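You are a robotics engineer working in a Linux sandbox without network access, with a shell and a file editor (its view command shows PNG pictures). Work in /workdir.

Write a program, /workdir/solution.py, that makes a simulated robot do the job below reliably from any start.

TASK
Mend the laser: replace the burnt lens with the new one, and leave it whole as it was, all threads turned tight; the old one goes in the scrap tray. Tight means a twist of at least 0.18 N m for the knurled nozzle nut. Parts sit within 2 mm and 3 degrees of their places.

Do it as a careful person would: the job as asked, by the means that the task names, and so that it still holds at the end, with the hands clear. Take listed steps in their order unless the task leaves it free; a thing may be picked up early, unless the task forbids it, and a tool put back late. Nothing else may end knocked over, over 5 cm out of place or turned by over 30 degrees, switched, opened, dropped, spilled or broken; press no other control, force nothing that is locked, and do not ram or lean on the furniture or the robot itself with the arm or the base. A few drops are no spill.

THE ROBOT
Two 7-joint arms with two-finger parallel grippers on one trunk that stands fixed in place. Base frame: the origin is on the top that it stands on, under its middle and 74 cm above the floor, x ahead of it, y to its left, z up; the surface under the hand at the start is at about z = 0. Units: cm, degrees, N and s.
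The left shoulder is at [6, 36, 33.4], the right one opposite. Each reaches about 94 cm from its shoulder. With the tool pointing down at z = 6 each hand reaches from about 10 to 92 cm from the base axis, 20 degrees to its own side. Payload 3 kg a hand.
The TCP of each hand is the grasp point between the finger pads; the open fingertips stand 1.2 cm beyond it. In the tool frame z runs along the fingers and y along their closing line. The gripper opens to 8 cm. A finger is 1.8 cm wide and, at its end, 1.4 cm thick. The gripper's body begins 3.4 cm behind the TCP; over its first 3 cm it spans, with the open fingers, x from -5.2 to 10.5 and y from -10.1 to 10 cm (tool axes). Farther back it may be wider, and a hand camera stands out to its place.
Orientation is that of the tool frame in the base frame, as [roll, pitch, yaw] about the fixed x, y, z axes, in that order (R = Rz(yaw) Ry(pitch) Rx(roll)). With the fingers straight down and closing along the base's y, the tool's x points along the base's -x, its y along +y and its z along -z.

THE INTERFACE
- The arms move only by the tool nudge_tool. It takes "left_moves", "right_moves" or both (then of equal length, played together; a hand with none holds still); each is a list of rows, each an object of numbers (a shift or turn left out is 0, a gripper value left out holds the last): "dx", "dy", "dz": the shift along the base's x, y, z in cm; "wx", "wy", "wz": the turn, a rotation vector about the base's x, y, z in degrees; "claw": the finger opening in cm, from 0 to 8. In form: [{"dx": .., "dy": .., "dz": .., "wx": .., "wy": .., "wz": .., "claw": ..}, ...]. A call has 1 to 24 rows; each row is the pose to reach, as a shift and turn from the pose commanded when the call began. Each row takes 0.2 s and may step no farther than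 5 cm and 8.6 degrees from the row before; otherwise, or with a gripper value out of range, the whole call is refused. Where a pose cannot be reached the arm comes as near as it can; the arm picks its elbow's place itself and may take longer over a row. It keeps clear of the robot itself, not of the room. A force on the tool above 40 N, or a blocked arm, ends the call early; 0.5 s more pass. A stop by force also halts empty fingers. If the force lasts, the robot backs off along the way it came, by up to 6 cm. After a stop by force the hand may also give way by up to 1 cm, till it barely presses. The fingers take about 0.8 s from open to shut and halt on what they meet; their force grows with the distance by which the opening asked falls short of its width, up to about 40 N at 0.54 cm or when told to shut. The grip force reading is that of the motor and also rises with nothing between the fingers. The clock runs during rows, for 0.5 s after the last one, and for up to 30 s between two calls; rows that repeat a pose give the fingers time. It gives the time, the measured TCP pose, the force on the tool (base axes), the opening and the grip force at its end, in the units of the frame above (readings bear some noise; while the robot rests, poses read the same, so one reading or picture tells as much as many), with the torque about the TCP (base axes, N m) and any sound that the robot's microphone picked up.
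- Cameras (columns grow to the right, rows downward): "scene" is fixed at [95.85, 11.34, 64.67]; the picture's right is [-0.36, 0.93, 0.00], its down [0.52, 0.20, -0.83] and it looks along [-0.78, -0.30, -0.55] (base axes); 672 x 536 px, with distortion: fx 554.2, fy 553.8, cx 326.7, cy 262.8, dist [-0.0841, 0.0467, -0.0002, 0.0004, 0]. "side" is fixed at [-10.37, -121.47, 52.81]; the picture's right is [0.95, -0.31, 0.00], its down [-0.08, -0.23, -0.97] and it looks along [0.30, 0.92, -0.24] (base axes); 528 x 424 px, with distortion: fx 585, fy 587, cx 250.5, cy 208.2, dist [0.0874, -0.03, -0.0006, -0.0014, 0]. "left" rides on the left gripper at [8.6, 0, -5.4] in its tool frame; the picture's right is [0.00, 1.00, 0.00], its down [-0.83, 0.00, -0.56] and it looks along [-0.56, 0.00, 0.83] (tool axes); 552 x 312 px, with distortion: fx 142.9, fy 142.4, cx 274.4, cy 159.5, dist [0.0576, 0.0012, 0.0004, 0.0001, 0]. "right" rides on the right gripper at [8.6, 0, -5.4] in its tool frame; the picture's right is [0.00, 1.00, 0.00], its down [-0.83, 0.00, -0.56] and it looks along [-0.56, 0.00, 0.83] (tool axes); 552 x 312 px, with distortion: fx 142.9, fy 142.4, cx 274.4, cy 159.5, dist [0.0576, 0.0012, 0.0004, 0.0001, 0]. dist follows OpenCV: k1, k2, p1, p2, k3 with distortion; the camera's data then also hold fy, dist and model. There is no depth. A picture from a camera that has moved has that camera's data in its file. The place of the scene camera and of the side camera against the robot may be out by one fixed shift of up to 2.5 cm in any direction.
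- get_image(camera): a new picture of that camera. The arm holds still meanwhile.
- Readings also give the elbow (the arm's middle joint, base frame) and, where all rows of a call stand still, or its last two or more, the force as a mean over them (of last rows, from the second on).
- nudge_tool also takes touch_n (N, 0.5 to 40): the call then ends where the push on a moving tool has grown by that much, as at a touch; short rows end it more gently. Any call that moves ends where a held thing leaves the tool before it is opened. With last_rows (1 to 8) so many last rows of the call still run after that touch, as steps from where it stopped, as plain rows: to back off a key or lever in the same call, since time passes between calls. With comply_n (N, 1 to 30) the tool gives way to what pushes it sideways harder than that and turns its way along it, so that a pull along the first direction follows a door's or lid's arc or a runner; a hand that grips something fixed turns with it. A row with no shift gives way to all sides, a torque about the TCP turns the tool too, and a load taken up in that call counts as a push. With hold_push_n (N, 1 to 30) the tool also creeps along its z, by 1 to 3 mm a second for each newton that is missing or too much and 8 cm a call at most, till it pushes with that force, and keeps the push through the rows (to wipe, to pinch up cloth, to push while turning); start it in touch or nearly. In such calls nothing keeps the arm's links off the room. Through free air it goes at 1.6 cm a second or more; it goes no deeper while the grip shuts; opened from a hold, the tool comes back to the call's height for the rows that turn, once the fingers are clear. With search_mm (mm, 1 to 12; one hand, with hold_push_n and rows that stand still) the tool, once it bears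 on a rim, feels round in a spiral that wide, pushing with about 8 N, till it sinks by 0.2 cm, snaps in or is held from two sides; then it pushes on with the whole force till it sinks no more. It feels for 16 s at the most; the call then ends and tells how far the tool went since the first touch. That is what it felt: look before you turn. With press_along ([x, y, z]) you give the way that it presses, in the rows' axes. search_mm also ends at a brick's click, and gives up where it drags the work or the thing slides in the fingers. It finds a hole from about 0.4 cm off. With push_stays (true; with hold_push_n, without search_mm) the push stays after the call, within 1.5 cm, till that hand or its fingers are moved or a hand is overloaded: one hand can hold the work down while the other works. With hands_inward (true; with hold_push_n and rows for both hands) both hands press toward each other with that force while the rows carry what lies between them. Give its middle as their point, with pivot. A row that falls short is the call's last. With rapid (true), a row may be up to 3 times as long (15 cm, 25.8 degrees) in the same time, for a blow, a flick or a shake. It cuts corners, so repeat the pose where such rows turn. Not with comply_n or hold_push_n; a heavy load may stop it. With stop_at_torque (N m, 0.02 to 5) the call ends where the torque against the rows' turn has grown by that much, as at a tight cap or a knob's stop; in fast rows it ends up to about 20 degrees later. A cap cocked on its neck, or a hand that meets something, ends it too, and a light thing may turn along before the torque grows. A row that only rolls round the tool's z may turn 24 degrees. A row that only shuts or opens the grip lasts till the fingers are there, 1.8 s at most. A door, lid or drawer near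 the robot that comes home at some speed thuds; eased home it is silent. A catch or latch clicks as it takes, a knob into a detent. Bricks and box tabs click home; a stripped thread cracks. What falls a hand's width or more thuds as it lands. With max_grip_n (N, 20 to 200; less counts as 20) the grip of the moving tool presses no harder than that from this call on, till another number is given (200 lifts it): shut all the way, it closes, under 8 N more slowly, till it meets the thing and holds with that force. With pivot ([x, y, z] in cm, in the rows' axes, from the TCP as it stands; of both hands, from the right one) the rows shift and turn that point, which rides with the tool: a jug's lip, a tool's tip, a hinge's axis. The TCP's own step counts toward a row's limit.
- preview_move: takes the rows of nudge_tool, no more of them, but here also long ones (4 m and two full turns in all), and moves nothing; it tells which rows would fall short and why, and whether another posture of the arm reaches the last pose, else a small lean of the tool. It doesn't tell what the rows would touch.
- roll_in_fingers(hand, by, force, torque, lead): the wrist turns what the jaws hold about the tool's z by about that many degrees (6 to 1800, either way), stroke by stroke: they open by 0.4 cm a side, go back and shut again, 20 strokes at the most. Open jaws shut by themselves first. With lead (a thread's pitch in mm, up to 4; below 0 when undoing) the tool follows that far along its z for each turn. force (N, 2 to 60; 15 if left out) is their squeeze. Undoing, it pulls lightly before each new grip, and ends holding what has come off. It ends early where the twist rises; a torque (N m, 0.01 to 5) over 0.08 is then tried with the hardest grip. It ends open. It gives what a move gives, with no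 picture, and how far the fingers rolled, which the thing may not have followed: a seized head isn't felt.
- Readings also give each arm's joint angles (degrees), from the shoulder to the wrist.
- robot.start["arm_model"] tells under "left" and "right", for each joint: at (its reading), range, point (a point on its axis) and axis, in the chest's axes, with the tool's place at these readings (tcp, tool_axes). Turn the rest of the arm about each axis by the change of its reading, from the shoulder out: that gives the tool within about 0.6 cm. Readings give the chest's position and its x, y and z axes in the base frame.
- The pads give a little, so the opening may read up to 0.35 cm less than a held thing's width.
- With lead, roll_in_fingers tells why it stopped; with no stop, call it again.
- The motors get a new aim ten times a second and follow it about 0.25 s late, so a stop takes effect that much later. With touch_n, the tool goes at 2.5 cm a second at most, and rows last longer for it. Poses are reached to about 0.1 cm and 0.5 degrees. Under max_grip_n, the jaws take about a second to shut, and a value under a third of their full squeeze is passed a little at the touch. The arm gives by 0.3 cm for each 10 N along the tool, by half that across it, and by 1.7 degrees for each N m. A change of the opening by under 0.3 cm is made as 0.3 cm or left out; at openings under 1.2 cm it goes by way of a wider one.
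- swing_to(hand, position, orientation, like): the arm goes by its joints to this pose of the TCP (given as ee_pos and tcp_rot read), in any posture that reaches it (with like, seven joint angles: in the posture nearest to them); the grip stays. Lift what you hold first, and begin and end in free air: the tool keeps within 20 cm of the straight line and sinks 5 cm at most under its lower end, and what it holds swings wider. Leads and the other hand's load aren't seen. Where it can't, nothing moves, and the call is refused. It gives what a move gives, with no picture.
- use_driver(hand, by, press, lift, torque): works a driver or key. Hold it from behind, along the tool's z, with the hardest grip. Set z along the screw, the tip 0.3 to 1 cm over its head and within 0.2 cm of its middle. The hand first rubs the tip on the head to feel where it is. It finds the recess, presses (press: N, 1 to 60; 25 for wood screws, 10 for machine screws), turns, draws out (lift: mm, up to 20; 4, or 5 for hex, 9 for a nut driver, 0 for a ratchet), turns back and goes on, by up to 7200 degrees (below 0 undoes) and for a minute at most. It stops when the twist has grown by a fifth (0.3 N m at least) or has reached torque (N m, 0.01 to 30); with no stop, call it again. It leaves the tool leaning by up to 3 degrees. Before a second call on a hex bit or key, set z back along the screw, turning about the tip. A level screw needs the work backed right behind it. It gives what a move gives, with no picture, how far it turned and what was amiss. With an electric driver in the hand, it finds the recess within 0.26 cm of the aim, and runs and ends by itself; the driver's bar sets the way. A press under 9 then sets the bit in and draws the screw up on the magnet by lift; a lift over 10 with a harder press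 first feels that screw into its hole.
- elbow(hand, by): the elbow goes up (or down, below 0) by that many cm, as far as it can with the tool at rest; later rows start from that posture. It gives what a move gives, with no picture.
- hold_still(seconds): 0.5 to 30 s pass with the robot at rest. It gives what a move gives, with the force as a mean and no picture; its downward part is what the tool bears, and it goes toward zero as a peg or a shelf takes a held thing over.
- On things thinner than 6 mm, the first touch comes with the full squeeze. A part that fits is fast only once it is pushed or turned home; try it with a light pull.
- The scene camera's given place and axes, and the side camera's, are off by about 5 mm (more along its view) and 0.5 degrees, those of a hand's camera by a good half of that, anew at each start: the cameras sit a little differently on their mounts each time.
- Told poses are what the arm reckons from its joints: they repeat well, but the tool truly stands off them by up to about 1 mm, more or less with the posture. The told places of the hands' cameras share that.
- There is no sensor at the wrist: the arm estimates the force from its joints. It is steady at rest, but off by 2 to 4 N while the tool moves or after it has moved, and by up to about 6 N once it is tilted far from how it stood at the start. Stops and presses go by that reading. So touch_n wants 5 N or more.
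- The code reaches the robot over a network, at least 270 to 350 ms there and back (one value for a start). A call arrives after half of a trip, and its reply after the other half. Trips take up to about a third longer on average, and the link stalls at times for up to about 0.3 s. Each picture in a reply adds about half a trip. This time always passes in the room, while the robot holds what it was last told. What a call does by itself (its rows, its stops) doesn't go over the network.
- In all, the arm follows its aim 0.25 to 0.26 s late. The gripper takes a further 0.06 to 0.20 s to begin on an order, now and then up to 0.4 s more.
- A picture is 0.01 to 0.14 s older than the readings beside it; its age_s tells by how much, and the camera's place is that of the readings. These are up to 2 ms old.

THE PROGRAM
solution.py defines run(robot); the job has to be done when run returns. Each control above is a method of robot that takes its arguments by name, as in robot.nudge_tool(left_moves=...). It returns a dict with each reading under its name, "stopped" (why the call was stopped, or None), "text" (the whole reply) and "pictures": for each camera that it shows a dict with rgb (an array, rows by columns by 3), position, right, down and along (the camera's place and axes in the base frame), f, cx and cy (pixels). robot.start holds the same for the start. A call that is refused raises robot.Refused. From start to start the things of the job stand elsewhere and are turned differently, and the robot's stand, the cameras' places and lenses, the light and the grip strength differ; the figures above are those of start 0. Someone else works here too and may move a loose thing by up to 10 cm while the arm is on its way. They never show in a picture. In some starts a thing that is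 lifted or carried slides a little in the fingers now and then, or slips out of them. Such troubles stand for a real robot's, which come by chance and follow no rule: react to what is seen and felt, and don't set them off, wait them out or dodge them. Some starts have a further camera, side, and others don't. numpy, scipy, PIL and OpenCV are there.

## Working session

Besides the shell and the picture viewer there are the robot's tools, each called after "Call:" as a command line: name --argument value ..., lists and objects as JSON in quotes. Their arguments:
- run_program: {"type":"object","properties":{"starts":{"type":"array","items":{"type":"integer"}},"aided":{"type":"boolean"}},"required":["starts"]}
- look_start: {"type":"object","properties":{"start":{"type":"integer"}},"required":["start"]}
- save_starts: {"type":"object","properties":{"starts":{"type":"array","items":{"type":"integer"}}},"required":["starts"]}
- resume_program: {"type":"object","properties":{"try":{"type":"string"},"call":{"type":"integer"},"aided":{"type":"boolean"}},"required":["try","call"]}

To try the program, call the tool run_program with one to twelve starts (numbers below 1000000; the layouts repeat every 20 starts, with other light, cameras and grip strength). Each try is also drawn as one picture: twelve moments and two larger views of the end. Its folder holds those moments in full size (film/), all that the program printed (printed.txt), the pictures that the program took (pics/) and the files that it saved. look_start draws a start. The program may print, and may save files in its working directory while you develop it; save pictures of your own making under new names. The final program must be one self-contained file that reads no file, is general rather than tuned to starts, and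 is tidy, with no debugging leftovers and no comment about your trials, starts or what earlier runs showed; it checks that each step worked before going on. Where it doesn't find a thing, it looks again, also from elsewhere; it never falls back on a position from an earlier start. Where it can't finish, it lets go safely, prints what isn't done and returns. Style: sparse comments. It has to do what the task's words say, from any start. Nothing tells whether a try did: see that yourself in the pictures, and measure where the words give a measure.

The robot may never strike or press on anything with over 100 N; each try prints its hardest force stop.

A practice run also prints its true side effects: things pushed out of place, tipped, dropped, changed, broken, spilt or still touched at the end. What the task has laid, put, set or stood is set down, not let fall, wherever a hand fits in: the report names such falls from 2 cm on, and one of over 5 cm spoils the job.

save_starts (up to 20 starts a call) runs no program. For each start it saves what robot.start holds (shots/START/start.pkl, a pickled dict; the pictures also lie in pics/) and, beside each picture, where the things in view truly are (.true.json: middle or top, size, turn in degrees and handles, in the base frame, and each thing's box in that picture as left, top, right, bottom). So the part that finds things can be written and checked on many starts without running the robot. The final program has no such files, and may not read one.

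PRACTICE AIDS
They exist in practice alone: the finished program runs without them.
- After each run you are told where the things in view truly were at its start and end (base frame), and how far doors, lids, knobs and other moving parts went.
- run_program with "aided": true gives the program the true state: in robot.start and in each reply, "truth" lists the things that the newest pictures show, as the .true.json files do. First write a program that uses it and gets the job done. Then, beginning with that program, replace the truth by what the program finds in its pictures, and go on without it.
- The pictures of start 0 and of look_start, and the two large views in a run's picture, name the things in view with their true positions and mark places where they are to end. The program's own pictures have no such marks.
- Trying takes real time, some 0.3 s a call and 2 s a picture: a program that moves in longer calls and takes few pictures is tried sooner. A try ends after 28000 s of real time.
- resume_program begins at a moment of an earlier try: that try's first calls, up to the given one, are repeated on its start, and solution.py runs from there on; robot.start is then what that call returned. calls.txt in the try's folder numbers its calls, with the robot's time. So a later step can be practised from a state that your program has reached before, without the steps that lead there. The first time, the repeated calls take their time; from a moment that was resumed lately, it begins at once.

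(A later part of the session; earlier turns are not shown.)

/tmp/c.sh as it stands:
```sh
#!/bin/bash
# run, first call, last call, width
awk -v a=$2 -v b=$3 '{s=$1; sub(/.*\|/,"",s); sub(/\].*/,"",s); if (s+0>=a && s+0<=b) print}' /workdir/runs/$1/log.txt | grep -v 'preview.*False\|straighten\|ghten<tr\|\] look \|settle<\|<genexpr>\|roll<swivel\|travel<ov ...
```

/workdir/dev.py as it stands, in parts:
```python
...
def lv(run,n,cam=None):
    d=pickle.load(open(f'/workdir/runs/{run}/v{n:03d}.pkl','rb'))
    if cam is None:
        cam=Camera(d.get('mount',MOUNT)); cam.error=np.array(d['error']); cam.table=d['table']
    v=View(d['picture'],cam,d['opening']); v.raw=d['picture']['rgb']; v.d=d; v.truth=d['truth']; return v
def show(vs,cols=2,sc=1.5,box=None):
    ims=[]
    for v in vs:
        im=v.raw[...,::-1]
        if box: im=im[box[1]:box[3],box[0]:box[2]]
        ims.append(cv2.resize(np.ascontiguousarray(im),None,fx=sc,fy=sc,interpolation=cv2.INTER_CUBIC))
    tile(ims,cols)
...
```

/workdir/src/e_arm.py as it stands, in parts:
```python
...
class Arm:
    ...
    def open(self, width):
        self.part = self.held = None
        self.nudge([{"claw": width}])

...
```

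```bash
cd /workdir; /tmp/c.sh 032_start207 233 350 170 | grep -v "travel<close\|  fit "; grep -- "-> examine\|lying" runs/032_start207/log.txt | sed -n '10,60p' | cut -c1-150
```

```text
[233] l move<travel<install [26.92 -4.57 14.97] yaw -100.5 tilt 0.2 F [-0.1, -1.7, 1.6] w 2.32 row 4: the held thing left the tool 
[233] !! Trying again: the pressure ring slipped.
[233] == recover pressure ring
[234] l open<recover<persist [26.94 -4.56 14.96] yaw -100.5 tilt 0.3 F [-0.4, -1.4, 1.3] w 5.87 
[235] l recover<persist<run [26.94 -4.56 18.97] yaw -100.5 tilt 0.2 F [0.6, 0.1, -1.4] w 5.87 
[235] == hunt pressure ring
[250] lying [18.17 -9.17 1.15] -> [18.22 -9.1 0.85] tilt 180 support 0.88
[250] -> examine pressure ring True [18.22 -9.1 1.7 ] [([18.1, -9.2, 0.9], 35.0, 180)]
[250] == take pressure ring
[251] -> plan_pick pressure ring True cpu 0.6
[252] l open<spread<pick_up [18.39 -8.87 8.36] yaw 120.4 tilt 0.1 F [0.4, -0.6, -1.4] w 6.68 
[253] l move<travel<pick_up [18.23 -9.09 7.47] yaw -119.9 tilt 0.3 F [-1.4, -1.3, 0.1] w 6.68 
[254] l move<travel<pick_up [18.26 -9.05 4.54] yaw -119.9 tilt 0.1 F [0.1, -0.5, 1.2] w 6.68 
[255] l move<descend_onto<pick_up [18.28 -9.13 1.85] yaw -119.9 tilt 0.1 F [-0.7, -1.1, 1.2] w 6.68 
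[256] l move<descend_onto<pick_up [18.19 -9.1 1.44] yaw -120.4 tilt 0.1 F [0.4, -1.1, 1.9] w 6.68 
[258] l close<grip<pick_up [18.19 -9.1 1.44] yaw -119.9 tilt 0.3 F [0.1, -1.2, 0.0] w 5.08 
[259] l move<pick_up<take [18.15 -9.05 4.36] yaw -119.9 tilt 0.3 F [0.1, -0.5, -2.3] w 5.08 
[260] -> plan_spot pressure ring True cpu 0.3
[261] l move<travel<park [ 19.42 -13.81 5.22] yaw -80.0 tilt 32.9 F [0.4, -0.1, -1.1] w 5.08 
[263] l move<travel<park [ 20.58 -18.54 6.06] yaw -40.6 tilt 65.8 F [1.9, 1.5, -1.1] w 5.08 
[265] l move<set_down<park [ 20.56 -18.54 4.5 ] yaw -40.0 tilt 66.0 F [0.8, 0.2, 0.6] w 5.08 
[266] l lower<set_down<park [ 20.74 -18.59 3.02] yaw -40.0 tilt 65.8 F [0.7, -1.1, 0.7] w 5.08 row 12: touch 
[267] l open<set_down<park [ 20.7 -18.51 3.02] yaw -40.0 tilt 65.9 F [1.9, -1.2, -0.2] w 6.68 
[268] l move<set_down<park [ 20.65 -18.51 7.5 ] yaw -40.0 tilt 65.9 F [1.2, -1.4, -0.4] w 6.68 
[278] lying [ 18.75 -16.75 1.15] -> [ 18.44 -16.75 0.85] tilt 180 support 0.87
[278] -> examine pressure ring True [ 18.44 -16.75 1.7 ] [([18.3, -16.8, 0.9], 101.0, 180)]
[278] == take pressure ring
[279] -> plan_pick pressure ring True cpu 0.6
[280] l move<travel<pick_up [ 19.59 -16.75 5.51] yaw 179.9 tilt 22.0 F [1.1, 1.1, 1.4] w 6.68 
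[282] l move<travel<pick_up [ 19.58 -16.72 4.48] yaw -179.7 tilt 22.0 F [0.3, 0.6, 2.4] w 6.68 
[283] l move<descend_onto<pick_up [ 18.89 -16.75 2.23] yaw 179.8 tilt 22.0 F [1.4, 0.4, 2.0] w 6.68 
[284] l move<descend_onto<pick_up [ 18.76 -16.74 1.67] yaw 179.8 tilt 22.0 F [1.3, 0.5, 1.9] w 6.68 
[286] l close<grip<pick_up [ 18.75 -16.74 1.66] yaw -179.7 tilt 22.0 F [1.3, 0.0, 1.9] w 5.0 
[287] l move<pick_up<take [ 18.67 -16.76 4.63] yaw -179.7 tilt 22.0 F [0.9, 0.9, -1.5] w 5.0 
[293] -> plan_spot pressure ring False cpu 0.3
[295] -> plan_spot pressure ring True cpu 0.8
[296] l move<travel<park [ 22.49 -18.89 5.46] yaw -119.7 tilt 10.8 F [-1.2, -0.3, 0.3] w 5.0 
[298] l move<travel<park [ 23.25 -19.17 5.7 ] yaw -109.0 tilt 16.7 F [0.3, -1.5, 0.9] w 5.0 ['left hand out of reach, approached as far as the arm can: row 3 (row 3: the 
[299] l move<travel<park [ 23.25 -19.18 5.72] yaw -109.1 tilt 16.7 F [0.4, -1.5, 1.0] w 5.0 ['left hand out of reach, approached as far as the arm can: row 1 (row 1: the 
[301] l move<sidestep<travel [ 31.25 -19.15 5.7 ] yaw -108.7 tilt 16.7 F [-0.2, -2.1, 1.0] w 5.0 
[302] l move<travel<travel [ 26.44 -20.79 6.3 ] yaw -59.8 tilt 44.3 F [3.1, -0.6, -0.7] w 5.0 
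[303] l move<set_down<park [ 26.48 -20.77 4.87] yaw -59.8 tilt 44.0 F [2.1, -0.5, 0.3] w 5.0 
[304] l lower<set_down<park [ 26.42 -20.85 3.27] yaw -59.8 tilt 44.0 F [1.1, -0.8, 2.1] w 4.97 row 14: touch 
[305] l open<set_down<park [ 26.44 -20.84 3.27] yaw -59.8 tilt 44.0 F [1.3, -0.9, 1.5] w 6.68 
[306] l move<set_down<park [ 26.46 -20.79 7.77] yaw -59.8 tilt 44.0 F [0.5, -1.2, -1.1] w 6.68 
[315] lying [ 24.75 -17.75 1.15] -> [ 24.68 -17.74 0.85] tilt 180 support 0.84
[315] -> examine pressure ring True [ 24.68 -17.74 1.7 ] [([24.6, -17.8, 0.9], -143.0, 180)]
[315] == take pressure ring
[316] -> plan_pick pressure ring True cpu 0.6
[317] l move<travel<pick_up [ 25.2 -18.62 4.5 ] yaw 120.1 tilt 22.1 F [1.3, -0.3, 0.6] w 6.68 
[318] l move<descend_onto<pick_up [ 24.99 -18.14 2.18] yaw 120.1 tilt 22.1 F [2.3, -2.1, 0.8] w 6.68 
[319] l move<descend_onto<pick_up [ 24.78 -17.99 1.61] yaw 119.6 tilt 22.1 F [1.2, -0.9, 1.6] w 6.68 
[321] l close<grip<pick_up [ 24.83 -17.98 1.74] yaw 120.2 tilt 21.9 F [-0.1, -0.9, 0.7] w 5.06 
[322] l move<pick_up<take [ 24.82 -17.97 4.7 ] yaw 120.2 tilt 21.9 F [-0.4, -1.8, -0.9] w 5.06 
[328] -> plan_spot pressure ring False cpu 0.3
[331] -> plan_spot pressure ring True cpu 0.9
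[332] l move<travel<park [ 25.51 -18.83 5.25] yaw -166.8 tilt 0.2 F [0.0, -0.3, -0.7] w 5.06 
[333] l move<travel<park [ 26.2 -19.54 5.76] yaw -93.0 tilt 22.0 F [0.1, -1.1, -0.4] w 5.06 
[335] l move<travel<park [ 26.9 -20.46 6.32] yaw -20.0 tilt 43.8 F [0.9, 0.4, -0.2] w 5.06 
[336] l move<set_down<park [ 26.89 -20.3 4.81] yaw -19.5 tilt 44.2 F [0.4, 1.1, 2.1] w 5.06 
[337] l lower<set_down<park [ 26.89 -20.33 3.44] yaw -20.1 tilt 43.8 F [0.6, 0.4, 2.7] w 5.06 row 13: touch 
[338] l open<set_down<park [ 26.89 -20.32 3.43] yaw -20.1 tilt 43.8 F [0.6, 0.1, 1.8] w 6.75 
[339] l move<set_down<park [ 26.9 -20.31 7.93] yaw -20.1 tilt 43.8 F [0.8, 0.9, -1.5] w 6.75 
[348] lying [ 24.5 -19. 1.15] -> [ 24.35 -19.03 0.85] tilt 180 support 0.87
[348] -> examine pressure ring True [ 24.35 -19.03 1.7 ] [([24.2, -19.1, 0.9], 47.0, 180)]
[348] == take pressure ring
[349] -> plan_pick pressure ring True cpu 1.0
[350] l move<travel<pick_up [ 25.1 -19.81 4.44] yaw 129.9 tilt 21.9 F [0.2, -1.3, 0.1] w 6.75 
[693|348] -> examine pressure ring True [ 24.35 -19.03   1.7 ] [([24.2, -19.1, 0.9], 47.0, 180)]
[746|382]    lying [ 24.5  -21.25   1.15] -> [ 24.44 -21.1    0.85] tilt 180 support 0.88
[746|382] -> examine pressure ring True [ 24.44 -21.1    1.7 ] [([24.3, -21.2, 0.9], -149.0, 180)]
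[804|419]    lying [ 28.5  -19.5    1.15] -> [ 28.34 -19.48   0.85] tilt 180 support 0.89
[804|419] -> examine pressure ring True [ 28.34 -19.48   1.7 ] [([28.2, -19.6, 0.9], -70.0, 180)]
[860|453]    lying [ 25.5  -18.25   1.15] -> [ 25.43 -18.22   0.85] tilt 180 support 0.84
[860|453] -> examine pressure ring True [ 25.43 -18.22   1.7 ] [([25.3, -18.3, 0.9], 92.0, 180)]
[925|494]    lying [ 24.75 -18.5    1.15] -> [ 24.54 -18.38   0.85] tilt 180 support 0.86
[925|494] -> examine pressure ring True [ 24.54 -18.38   1.7 ] [([24.4, -18.5, 0.9], -98.0, 180)]
[977|527]    lying [ 24.5  -19.25   1.15] -> [ 24.48 -19.18   0.85] tilt 180 support 0.85
[977|527] -> examine pressure ring True [ 24.48 -19.18   1.7 ] [([24.4, -19.3, 0.9], 105.0, 180)]
[1032|564]    lying [ 24.5  -20.75   1.15] -> [ 24.38 -20.76   0.85] tilt 180 support 0.84
[1032|564] -> examine pressure ring True [ 24.38 -20.76   1.7 ] [([24.3, -20.8, 0.9], -73.0, 180)]
[1086|598]    lying [ 24.25 -18.25   1.15] -> [ 24.21 -18.14   0.85] tilt 180 support 0.87
[1086|598] -> examine pressure ring True [ 24.21 -18.14   1.7 ] [([24.1, -18.2, 0.9], 95.0, 180)]
[1137|630]    lying [ 24.   -19.25   1.15] -> [ 24.03 -19.43   0.85] tilt 180 support 0.86
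[1137|630] -> examine pressure ring True [ 24.03 -19.43   1.7 ] [([23.9, -19.5, 0.9], -56.0, 180)]
[1189|665]    lying [ 24.25 -21.     1.15] -> [ 23.98 -20.99   0.85] tilt 180 support 0.83
[1189|665] -> examine pressure ring True [ 23.98 -20.99   1.7 ] [([23.9, -21.1, 0.9], 164.0, 180)]
[1244|699]    lying [ 37.5  -15.75   1.15] -> [ 37.48 -15.53   0.85] tilt 180 support 0.83
[1244|699] -> examine pressure ring True [ 37.48 -15.53   1.7 ] [([37.4, -15.6, 0.9], -79.0, 180)]
[1307|737]    lying [ 26.25 -17.75   1.15] -> [ 26.22 -17.66   0.85] tilt 180 support 0.84
[1307|737] -> examine pressure ring True [ 26.22 -17.66   1.7 ] [([26.1, -17.7, 0.9], 130.0, 180)]
[1360|772]    lying [ 25.   -21.5    1.15] -> [ 24.83 -21.44   0.85] tilt 180 support 0.86
[1360|772] -> examine pressure ring True [ 24.83 -21.44   1.7 ] [([24.7, -21.5, 0.9], -17.0, 180)]
```

```bash
cd /workdir; sed -n '293,470p' runs/032_start207/log.txt | grep "preview\|plan_\|park\|pick_up<take" | cut -c1-200 | head -70
```

```text
[533|251]    preview l [18.22 -9.1   1.4 ] yaw -120 tilt 0 True
[533|251] -> plan_pick pressure ring True cpu 0.6
[553|259]    l move<pick_up<take [18.15 -9.05  4.36] yaw -119.9 tilt 0.3 F [0.1, -0.5, -2.3] Tz 0.17 w 5.08 g 42.1 q1,3,7 76 -1 -45 el [11 17 60]  
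[553|260]    preview l [ 20.63 -18.53  15.01] yaw -40 tilt 66 True
[553|260] -> plan_spot pressure ring True cpu 0.3
[557|261]    l move<travel<park [ 19.42 -13.81   5.22] yaw -80.0 tilt 32.9 F [0.4, -0.1, -1.1] Tz 0.17 w 5.08 g 42.1 q1,3,7 86 -11 -8 el [ 9 10 53]  
[558|262]    l straighten<travel<park [ 19.57 -13.72   5.26] yaw -79.7 tilt 33.0 F [0.8, -1.7, 0.5] Tz 0.19 w 5.08 g 42.2 q1,3,7 75 1 -3 el [13 11 53]  
[562|263]    l move<travel<park [ 20.58 -18.54   6.06] yaw -40.6 tilt 65.8 F [1.9, 1.5, -1.1] Tz 0.11 w 5.08 g 42.1 q1,3,7 48 30 34 el [24  9 36]  
[564|264]    l straighten<travel<park [ 20.69 -18.44   6.17] yaw -40.5 tilt 65.9 F [0.1, 0.3, -0.4] Tz 0.05 w 5.08 g 41.8 q1,3,7 56 17 29 el [22  8 37]  
[566|265]    l move<set_down<park [ 20.56 -18.54   4.5 ] yaw -40.0 tilt 66.0 F [0.8, 0.2, 0.6] Tz 0.13 w 5.08 g 41.8 q1,3,7 56 17 29 el [22  8 36]  
[569|266]    l lower<set_down<park [ 20.74 -18.59   3.02] yaw -40.0 tilt 65.8 F [0.7, -1.1, 0.7] Tz -0.09 w 5.08 g 41.9 q1,3,7 56 17 28 el [22  8 35] stopped in row 12 (left hand): the force on the to
[570|267]    l open<set_down<park [ 20.7  -18.51   3.02] yaw -40.0 tilt 65.9 F [1.9, -1.2, -0.2] Tz -0.01 w 6.68 g 0.1 q1,3,7 56 17 28 el [22  8 35]  
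[572|268]    l move<set_down<park [ 20.65 -18.51   7.5 ] yaw -40.0 tilt 65.9 F [1.2, -1.4, -0.4] Tz -0.01 w 6.68 g 0.1 q1,3,7 55 17 29 el [22  8 38]  
[572|269]    preview l [ 23.64 -14.53   9.68] yaw 124 tilt 0 True
[586|279]    preview l [ 18.74 -16.75   1.67] yaw 180 tilt 22 True
[586|279] -> plan_pick pressure ring True cpu 0.6
[604|287]    l move<pick_up<take [ 18.67 -16.76   4.63] yaw -179.7 tilt 22.0 F [0.9, 0.9, -1.5] Tz 0.06 w 5.0 g 42.1 q1,3,7 49 23 -123 el [19 16 55]  
[604|288]    preview l [ 20.84 -18.7   15.01] yaw -40 tilt 66 False
[604|289]    preview l [ 16.55 -14.95  15.01] yaw -60 tilt 66 False
[604|290]    preview l [ 16.84 -18.7   15.01] yaw -40 tilt 66 False
[604|291]    preview l [ 12.84 -14.7   15.01] yaw -40 tilt 66 False
[604|292]    preview l [ 18.84 -22.7   15.01] yaw -40 tilt 66 False
[604|293]    preview l [ 14.2  -11.08  15.01] yaw -80 tilt 66 False
[604|293] -> plan_spot pressure ring False cpu 0.3
[604|294]    preview l [ 37.56 -20.77  15.33] yaw -120 tilt 44 False
[604|295]    preview l [ 26.45 -20.77  15.33] yaw -60 tilt 44 True
[604|295] -> plan_spot pressure ring True cpu 0.8
[612|296]    l move<travel<park [ 22.49 -18.89   5.46] yaw -119.7 tilt 10.8 F [-1.2, -0.3, 0.3] Tz -0.08 w 5.0 g 41.8 q1,3,7 88 -13 -43 el [ 9 12 55]  
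[613|297]    l straighten<travel<park [ 22.59 -18.84   5.52] yaw -119.9 tilt 10.7 F [-0.2, 0.6, -1.0] Tz 0.14 w 5.0 g 41.4 q1,3,7 71 4 -34 el [13 13 55]  
[615|298]    l move<travel<park [ 23.25 -19.17   5.7 ] yaw -109.0 tilt 16.7 F [0.3, -1.5, 0.9] Tz 0.12 w 5.0 g 42.4 q1,3,7 73 2 -24 el [13 12 54]  ['left hand out of reach, approached as far as the ar
[616|299]    l move<travel<park [ 23.25 -19.18   5.72] yaw -109.1 tilt 16.7 F [0.4, -1.5, 1.0] Tz 0.14 w 5.0 g 41.8 q1,3,7 73 2 -24 el [13 12 54]  ['left hand out of reach, approached as far as the ar
[616|300]    preview l [ 31.25 -19.18   9.72] yaw -109 tilt 17 True
[624|303]    l move<set_down<park [ 26.48 -20.77   4.87] yaw -59.8 tilt 44.0 F [2.1, -0.5, 0.3] Tz 0.2 w 5.0 g 41.8 q1,3,7 57 19 14 el [21  8 40]  
[627|304]    l lower<set_down<park [ 26.42 -20.85   3.27] yaw -59.8 tilt 44.0 F [1.1, -0.8, 2.1] Tz 0.28 w 4.97 g 40.6 q1,3,7 57 19 14 el [21  8 39] stopped in row 14 (left hand): the force on the too
[628|305]    l open<set_down<park [ 26.44 -20.84   3.27] yaw -59.8 tilt 44.0 F [1.3, -0.9, 1.5] Tz 0.26 w 6.68 g 0.0 q1,3,7 57 19 14 el [21  8 39]  
[630|306]    l move<set_down<park [ 26.46 -20.79   7.77] yaw -59.8 tilt 44.0 F [0.5, -1.2, -1.1] Tz 0.05 w 6.68 g 0.1 q1,3,7 56 19 15 el [21  8 42]  
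[630|307]    preview l [ 25.97 -20.08   9.54] yaw 125 tilt 0 True
[642|316]    preview l [ 24.83 -17.99   1.67] yaw 120 tilt 22 True
[642|316] -> plan_pick pressure ring True cpu 0.6
[657|322]    l move<pick_up<take [ 24.82 -17.97   4.7 ] yaw 120.2 tilt 21.9 F [-0.4, -1.8, -0.9] Tz 0.05 w 5.06 g 42.2 q1,3,7 48 24 -161 el [21 14 51]  
[657|323]    preview l [ 20.9  -18.75  15.01] yaw -40 tilt 66 False
[657|324]    preview l [ 16.59 -15.02  15.01] yaw -60 tilt 66 False
[657|325]    preview l [ 16.9  -18.75  15.01] yaw -40 tilt 66 False
[657|326]    preview l [ 12.9  -14.75  15.01] yaw -40 tilt 66 False
[657|327]    preview l [ 18.9  -22.75  15.01] yaw -40 tilt 66 False
[657|328]    preview l [ 14.21 -11.16  15.01] yaw -80 tilt 66 False
[657|328] -> plan_spot pressure ring False cpu 0.3
[657|329]    preview l [ 37.52 -20.84  15.34] yaw -120 tilt 44 False
[657|330]    preview l [ 26.49 -20.84  15.34] yaw -60 tilt 44 False
[657|331]    preview l [ 26.91 -20.33  15.34] yaw -20 tilt 44 True
[657|331] -> plan_spot pressure ring True cpu 0.9
[665|332]    l move<travel<park [ 25.51 -18.83   5.25] yaw -166.8 tilt 0.2 F [0.0, -0.3, -0.7] Tz 0.17 w 5.06 g 42.0 q1,3,7 65 5 -92 el [15 14 56]  
[669|333]    l move<travel<park [ 26.2  -19.54   5.76] yaw -93.0 tilt 22.0 F [0.1, -1.1, -0.4] Tz 0.26 w 5.06 g 42.0 q1,3,7 84 -14 -22 el [11  9 52]  
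[670|334]    l straighten<travel<park [ 26.31 -19.38   5.88] yaw -93.1 tilt 22.2 F [1.9, -2.4, -0.5] Tz 0.26 w 5.06 g 42.1 q1,3,7 68 5 -14 el [16 11 52]  
[674|335]    l move<travel<park [ 26.9  -20.46   6.32] yaw -20.0 tilt 43.8 F [0.9, 0.4, -0.2] Tz 0.16 w 5.06 g 41.9 q1,3,7 58 5 31 el [21 10 47]  
[676|336]    l move<set_down<park [ 26.89 -20.3    4.81] yaw -19.5 tilt 44.2 F [0.4, 1.1, 2.1] Tz 0.28 w 5.06 g 41.5 q1,3,7 57 5 30 el [22 10 46]  
[679|337]    l lower<set_down<park [ 26.89 -20.33   3.44] yaw -20.1 tilt 43.8 F [0.6, 0.4, 2.7] Tz 0.2 w 5.06 g 41.7 q1,3,7 58 5 30 el [22 10 45] stopped in row 13 (left hand): the force on the tool c
[680|338]    l open<set_down<park [ 26.89 -20.32   3.43] yaw -20.1 tilt 43.8 F [0.6, 0.1, 1.8] Tz 0.2 w 6.75 g 0.2 q1,3,7 58 5 30 el [22 10 45]  
[682|339]    l move<set_down<park [ 26.9  -20.31   7.93] yaw -20.1 tilt 43.8 F [0.8, 0.9, -1.5] Tz 0.04 w 6.75 g 0.2 q1,3,7 57 5 31 el [21 11 48]  
[682|340]    preview l [ 25.98 -20.     9.69] yaw 125 tilt 0 True
[693|349]    preview l [ 24.54 -19.25   1.67] yaw 130 tilt 22 True
[693|349] -> plan_pick pressure ring True cpu 1.0
[710|355]    l move<pick_up<take [ 24.59 -19.26   4.64] yaw 130.4 tilt 21.9 F [0.5, -1.5, -1.1] Tz 0.05 w 5.06 g 41.7 q1,3,7 43 30 -150 el [24 14 50]  
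[710|356]    preview l [ 24.01 -21.11  15.01] yaw -90 tilt 66 False
[710|357]    preview l [ 18.72 -16.85  15.01] yaw -50 tilt 66 False
[710|358]    preview l [ 18.72 -20.85  15.01] yaw -50 tilt 66 False
[710|359]    preview l [ 14.72 -16.85  15.01] yaw -50 tilt 66 False
[710|360]    preview l [ 16.39 -13.04  15.01] yaw -70 tilt 66 False
[710|361]    preview l [ 20.97 -24.55  15.01] yaw -30 tilt 66 False
[710|362]    preview l [ 10.97 -14.55  15.01] yaw -30 tilt 66 False
```

```bash
cd /workdir; grep -h "out of reach" runs/032_start207/log.txt | sed -e 's/.*out of reach//' | cut -c1-220 | sort | uniq -c | sort -rn | head -5; head -c 1500 x7.py; echo ....; head -c 1200 x6.py; sed -n '286,290p' runs/032_start207/calls.txt | cut -c1-200; grep -c "out of reach" runs/03[12]_*/log.txt
```

```text
      2 , approached as far as the arm can: row 1 (row 1: the arm would meet the other arm; short by 0.1 cm and 6.0 degrees)']
      1 , approached as far as the arm can: row 6 (row 6: the arm would meet the other arm; short by 0.1 cm and 6.0 degrees)']
      1 , approached as far as the arm can: row 4 (row 4: the arm would meet the other arm; short by 0.1 cm and 7.0 degrees)']
      1 , approached as far as the arm can: row 3 (row 3: the arm would meet the other arm; short by 0.3 cm and 5.0 degrees)']
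      1 , approached as far as the arm can: row 1 (row 1: the arm would meet the other arm; short by 0.3 cm and 5.0 degrees)']


def run(robot):
    import re
    job = Job(robot); L, R = job.arms
    def pv(arm, T):
        poses = [arm.tool]
        for W in (raised(T, 8), T, raised(T, 10)): poses += arm.line(W, 15, poses[-1], 60)
        return robot.preview_move(**{f"{arm.side}_moves": arm.rows(poses[0], poses[1:25])})["text"]
    L.fly(tool_pose(Arm.REST['left'], -8)); R.fly(tool_pose((45, -30, 32), 10))
    for p in ((17.2, -30.5), (15.7, -24.2), (4.7, -20.3), (7, -24), (19, -38), (22, -28), (0, -22), (9, -14)):
        b = R.bearing(p)
        for lean in (25, 40, 55):
            out = ''
            for dy in (-60, -40, -20, 0, 20, 40, 60):
                T = tool_pose((*p, 1.8), b + dy, lean); t = pv(R, T)
                m = re.findall(r'short by ([\d.]+) cm', t)
                out += ' %4s%s/%2.0f' % (m[-1] if m else '.', 'o' if 'other arm' in t else 'b' if 'body' in t else 'r' if m else ' ', R.radius(apply(T, (0, 0, -25))))
            print(p, 'r %.0f b %.0f' % (R.radius(p), b), '%3d' % lean, out, file=LOG, flush=True)
....


def run(robot):
    import re
    job = Job(robot); L, R = job.arms
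    def pv(arm, T):
        poses = [arm.tool]
        for W in (raised(T, 8), T): poses += arm.line(W, 15, poses[-1], 60)
        t = robot.preview_move(**{f"{arm.side}_moves": arm.rows(poses[0], poses[1:25])})["text"]
        return t
    R.fly(tool_pose((40, -62, 42), -37)); L.fly(tool_pose((34, -10, 30), -30))
    print(pv(L, tool_pose((17.2, -30.5, 1.9), 0, 25)), file=LOG)
    print(pv(L, tool_pose((17.2, -30.5, 1.9), 40, 40)), file=LOG)
    for rest in ((40, -62, 42), (20, -86, 42), (60, -36, 48), (56, -14, 50)):
        R.fly(tool_pose(rest, R.bearing(rest)))
        print('rest', rest, np.round(R.reading('joint angles')), file=LOG)
        for p in ((17.2, -30.5), (15.7, -24.2), (4.7, -20.3)):
            for lean in (0, 25, 40, 55):
                out = ''
                for yaw in range(-60, 181, 30):
                    t = pv(L, tool_pose((*p, 1.8), yaw, lean))
                    m = re.findall(r'short by ([\d.]+) cm', t)
                    out += ' %4s%s' % (m[-1] if m else '.', 'o' if 'other arm' in t else 't' if 'trunk' in t else 'r' if m else ' ')
                print(p, '%3d' % lean, out, fi286 602.3 s nudge_tool
287 604.5 s nudge_tool
288 605.2 s preview_move
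289 605.6 s preview_move
290 605.9 s preview_move
runs/031_start0/log.txt:0
runs/031_start104/log.txt:0
runs/031_start106/log.txt:0
runs/031_start111/log.txt:0
runs/031_start115/log.txt:0
runs/031_start124/log.txt:0
runs/031_start16/log.txt:0
runs/031_start4/log.txt:0
runs/032_start201/log.txt:0
runs/032_start202/log.txt:0
runs/032_start203/log.txt:0
runs/032_start205/log.txt:0
runs/032_start207/log.txt:6
runs/032_start208/log.txt:0
runs/032_start209/log.txt:0
runs/032_start210/log.txt:0
runs/032_start212/log.txt:0
runs/032_start213/log.txt:0
runs/032_start214/log.txt:0
runs/032_start217/log.txt:0
```

```bash
cd /workdir; cat dev.py | head -40; grep "\] look " runs/032_start212/log.txt | cut -c1-90 | sed -n '1,60p' | awk '{print $3,$4}' | tr '\n' ';'
```

```text
import sys,pickle,glob,time,json
src=''.join(open(f).read() for f in sorted(glob.glob('/workdir/src/[a-d]_*.py')))
exec(src)
np.set_printoptions(precision=3,suppress=True,linewidth=200)
MOUNT=np.eye(4); a_=np.arctan2(0.56,0.8285)
MOUNT[:3]=np.array([[0,1,0],[-np.cos(a_),0,-np.sin(a_)],[-np.sin(a_),0,np.cos(a_)],[8.6,0,-5.4]]).T
def mkview(run,name,cam,opening=8.0,side='left'):
    d=pickle.load(open(f'/workdir/runs/{run}/{name}.pkl','rb')); p=d['pictures'][side]
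    T=np.eye(4); T[:3]=np.array([p[k] for k in ("right","down","along","position")]).T
    v=View(p,cam,T@inv(MOUNT),opening); v.truth=d.get('truth'); v.raw=p['rgb']; return v
def overlay(v,pieces,T,others=(),sc=4,pad=14,box=None):
    P,D=visible_outline(v,pieces,T,others); uv=v.project(apply(T,P))
    lo=np.maximum(uv.min(0)-pad,0).astype(int); hi=np.minimum(uv.max(0)+pad,v.size).astype(int)
    if box is not None: lo,hi=np.array(box[:2]),np.array(box[2:])
    im=v.raw[lo[1]:hi[1],lo[0]:hi[0],::-1].copy()
    im[~v.open[lo[1]:hi[1],lo[0]:hi[0]],2]+=20
    im=cv2.resize(im,None,fx=sc,fy=sc,interpolation=cv2.INTER_CUBIC)
    for u in (uv-lo+0.5)*sc-0.5: cv2.circle(im,tuple(np.rint(u).astype(int)),1,(0,0,255),-1)
    return im
def tile(ims,cols,out='/workdir/v/m.png'):
    h=max(i.shape[0] for i in ims); w=max(i.shape[1] for i in ims)
    ims=[np.pad(i,((0,h-i.shape[0]),(0,w-i.shape[1]),(0,0))) for i in ims]
    while len(ims)%cols: ims.append(ims[0]*0)
    cv2.imwrite(out,np.vstack([np.hstack(ims[k:k+cols]) for k in range(0,len(ims),cols)]))
def lv(run,n,cam=None):
    d=pickle.load(open(f'/workdir/runs/{run}/v{n:03d}.pkl','rb'))
    if cam is None:
        cam=Camera(d.get('mount',MOUNT)); cam.error=np.array(d['error']); cam.table=d['table']
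    v=View(d['picture'],cam,d['opening']); v.raw=d['picture']['rgb']; v.d=d; v.truth=d['truth']; return v
def show(vs,cols=2,sc=1.5,box=None):
    ims=[]
    for v in vs:
        im=v.raw[...,::-1]
        if box: im=im[box[1]:box[3],box[0]:box[2]]
        ims.append(cv2.resize(np.ascontiguousarray(im),None,fx=sc,fy=sc,interpolation=cv2.INTER_CUBIC))
    tile(ims,cols)
import os
KINDS=[NUT,NUT,PLATE,RING,BURNT,LENS]; NAMES=['knurled nozzle nut']*2+['gas nozzle','pressure ring','burnt lens','lens']
def cases(pattern='016_start*'):
    out=[]
1 look<overviews<survey;2 look<overviews<survey;3 look<close_views<survey;4 look<close_views<survey;5 look<close_views<survey;6 look<measure_head<survey;7 look<measure_head<survey;8 look<measure_head<survey;9 measure_head<survey<persist;10 measure_head<survey<persist;11 look<close_views<examine;12 look<close_views<examine;13 look<close_views<examine;14 look<follow<park;15 look<follow<park;16 look<follow<park;17 look<follow<park;18 look<overviews<<genexpr>;19 look<overviews<<genexpr>;20 look<discard<scrap;21 look<follow<discard;22 look<follow<pick_up;23 measure_grip<install<refit;24 look<install<refit;25 look<follow<pick_up;26 measure_grip<install<refit;27 look<install<refit;28 look<follow<pick_up;29 measure_grip<install<refit;30 look<install<refit;31 look<follow<pick_up;32 measure_grip<install<refit;33 look<install<refit;34 look<follow<pick_up;35 measure_grip<install<refit;36 look<install<refit;37 look<finish<persist;
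```

```bash
cd /workdir; python3 - <<'EOF'
exec(open('dev.py').read())
vs=[lv('032_start212',n) for n in (9,10,16,28,30,37)]
show(vs,2,2.2,(110,20,440,230))
EOF
```

```text
(no output)
```

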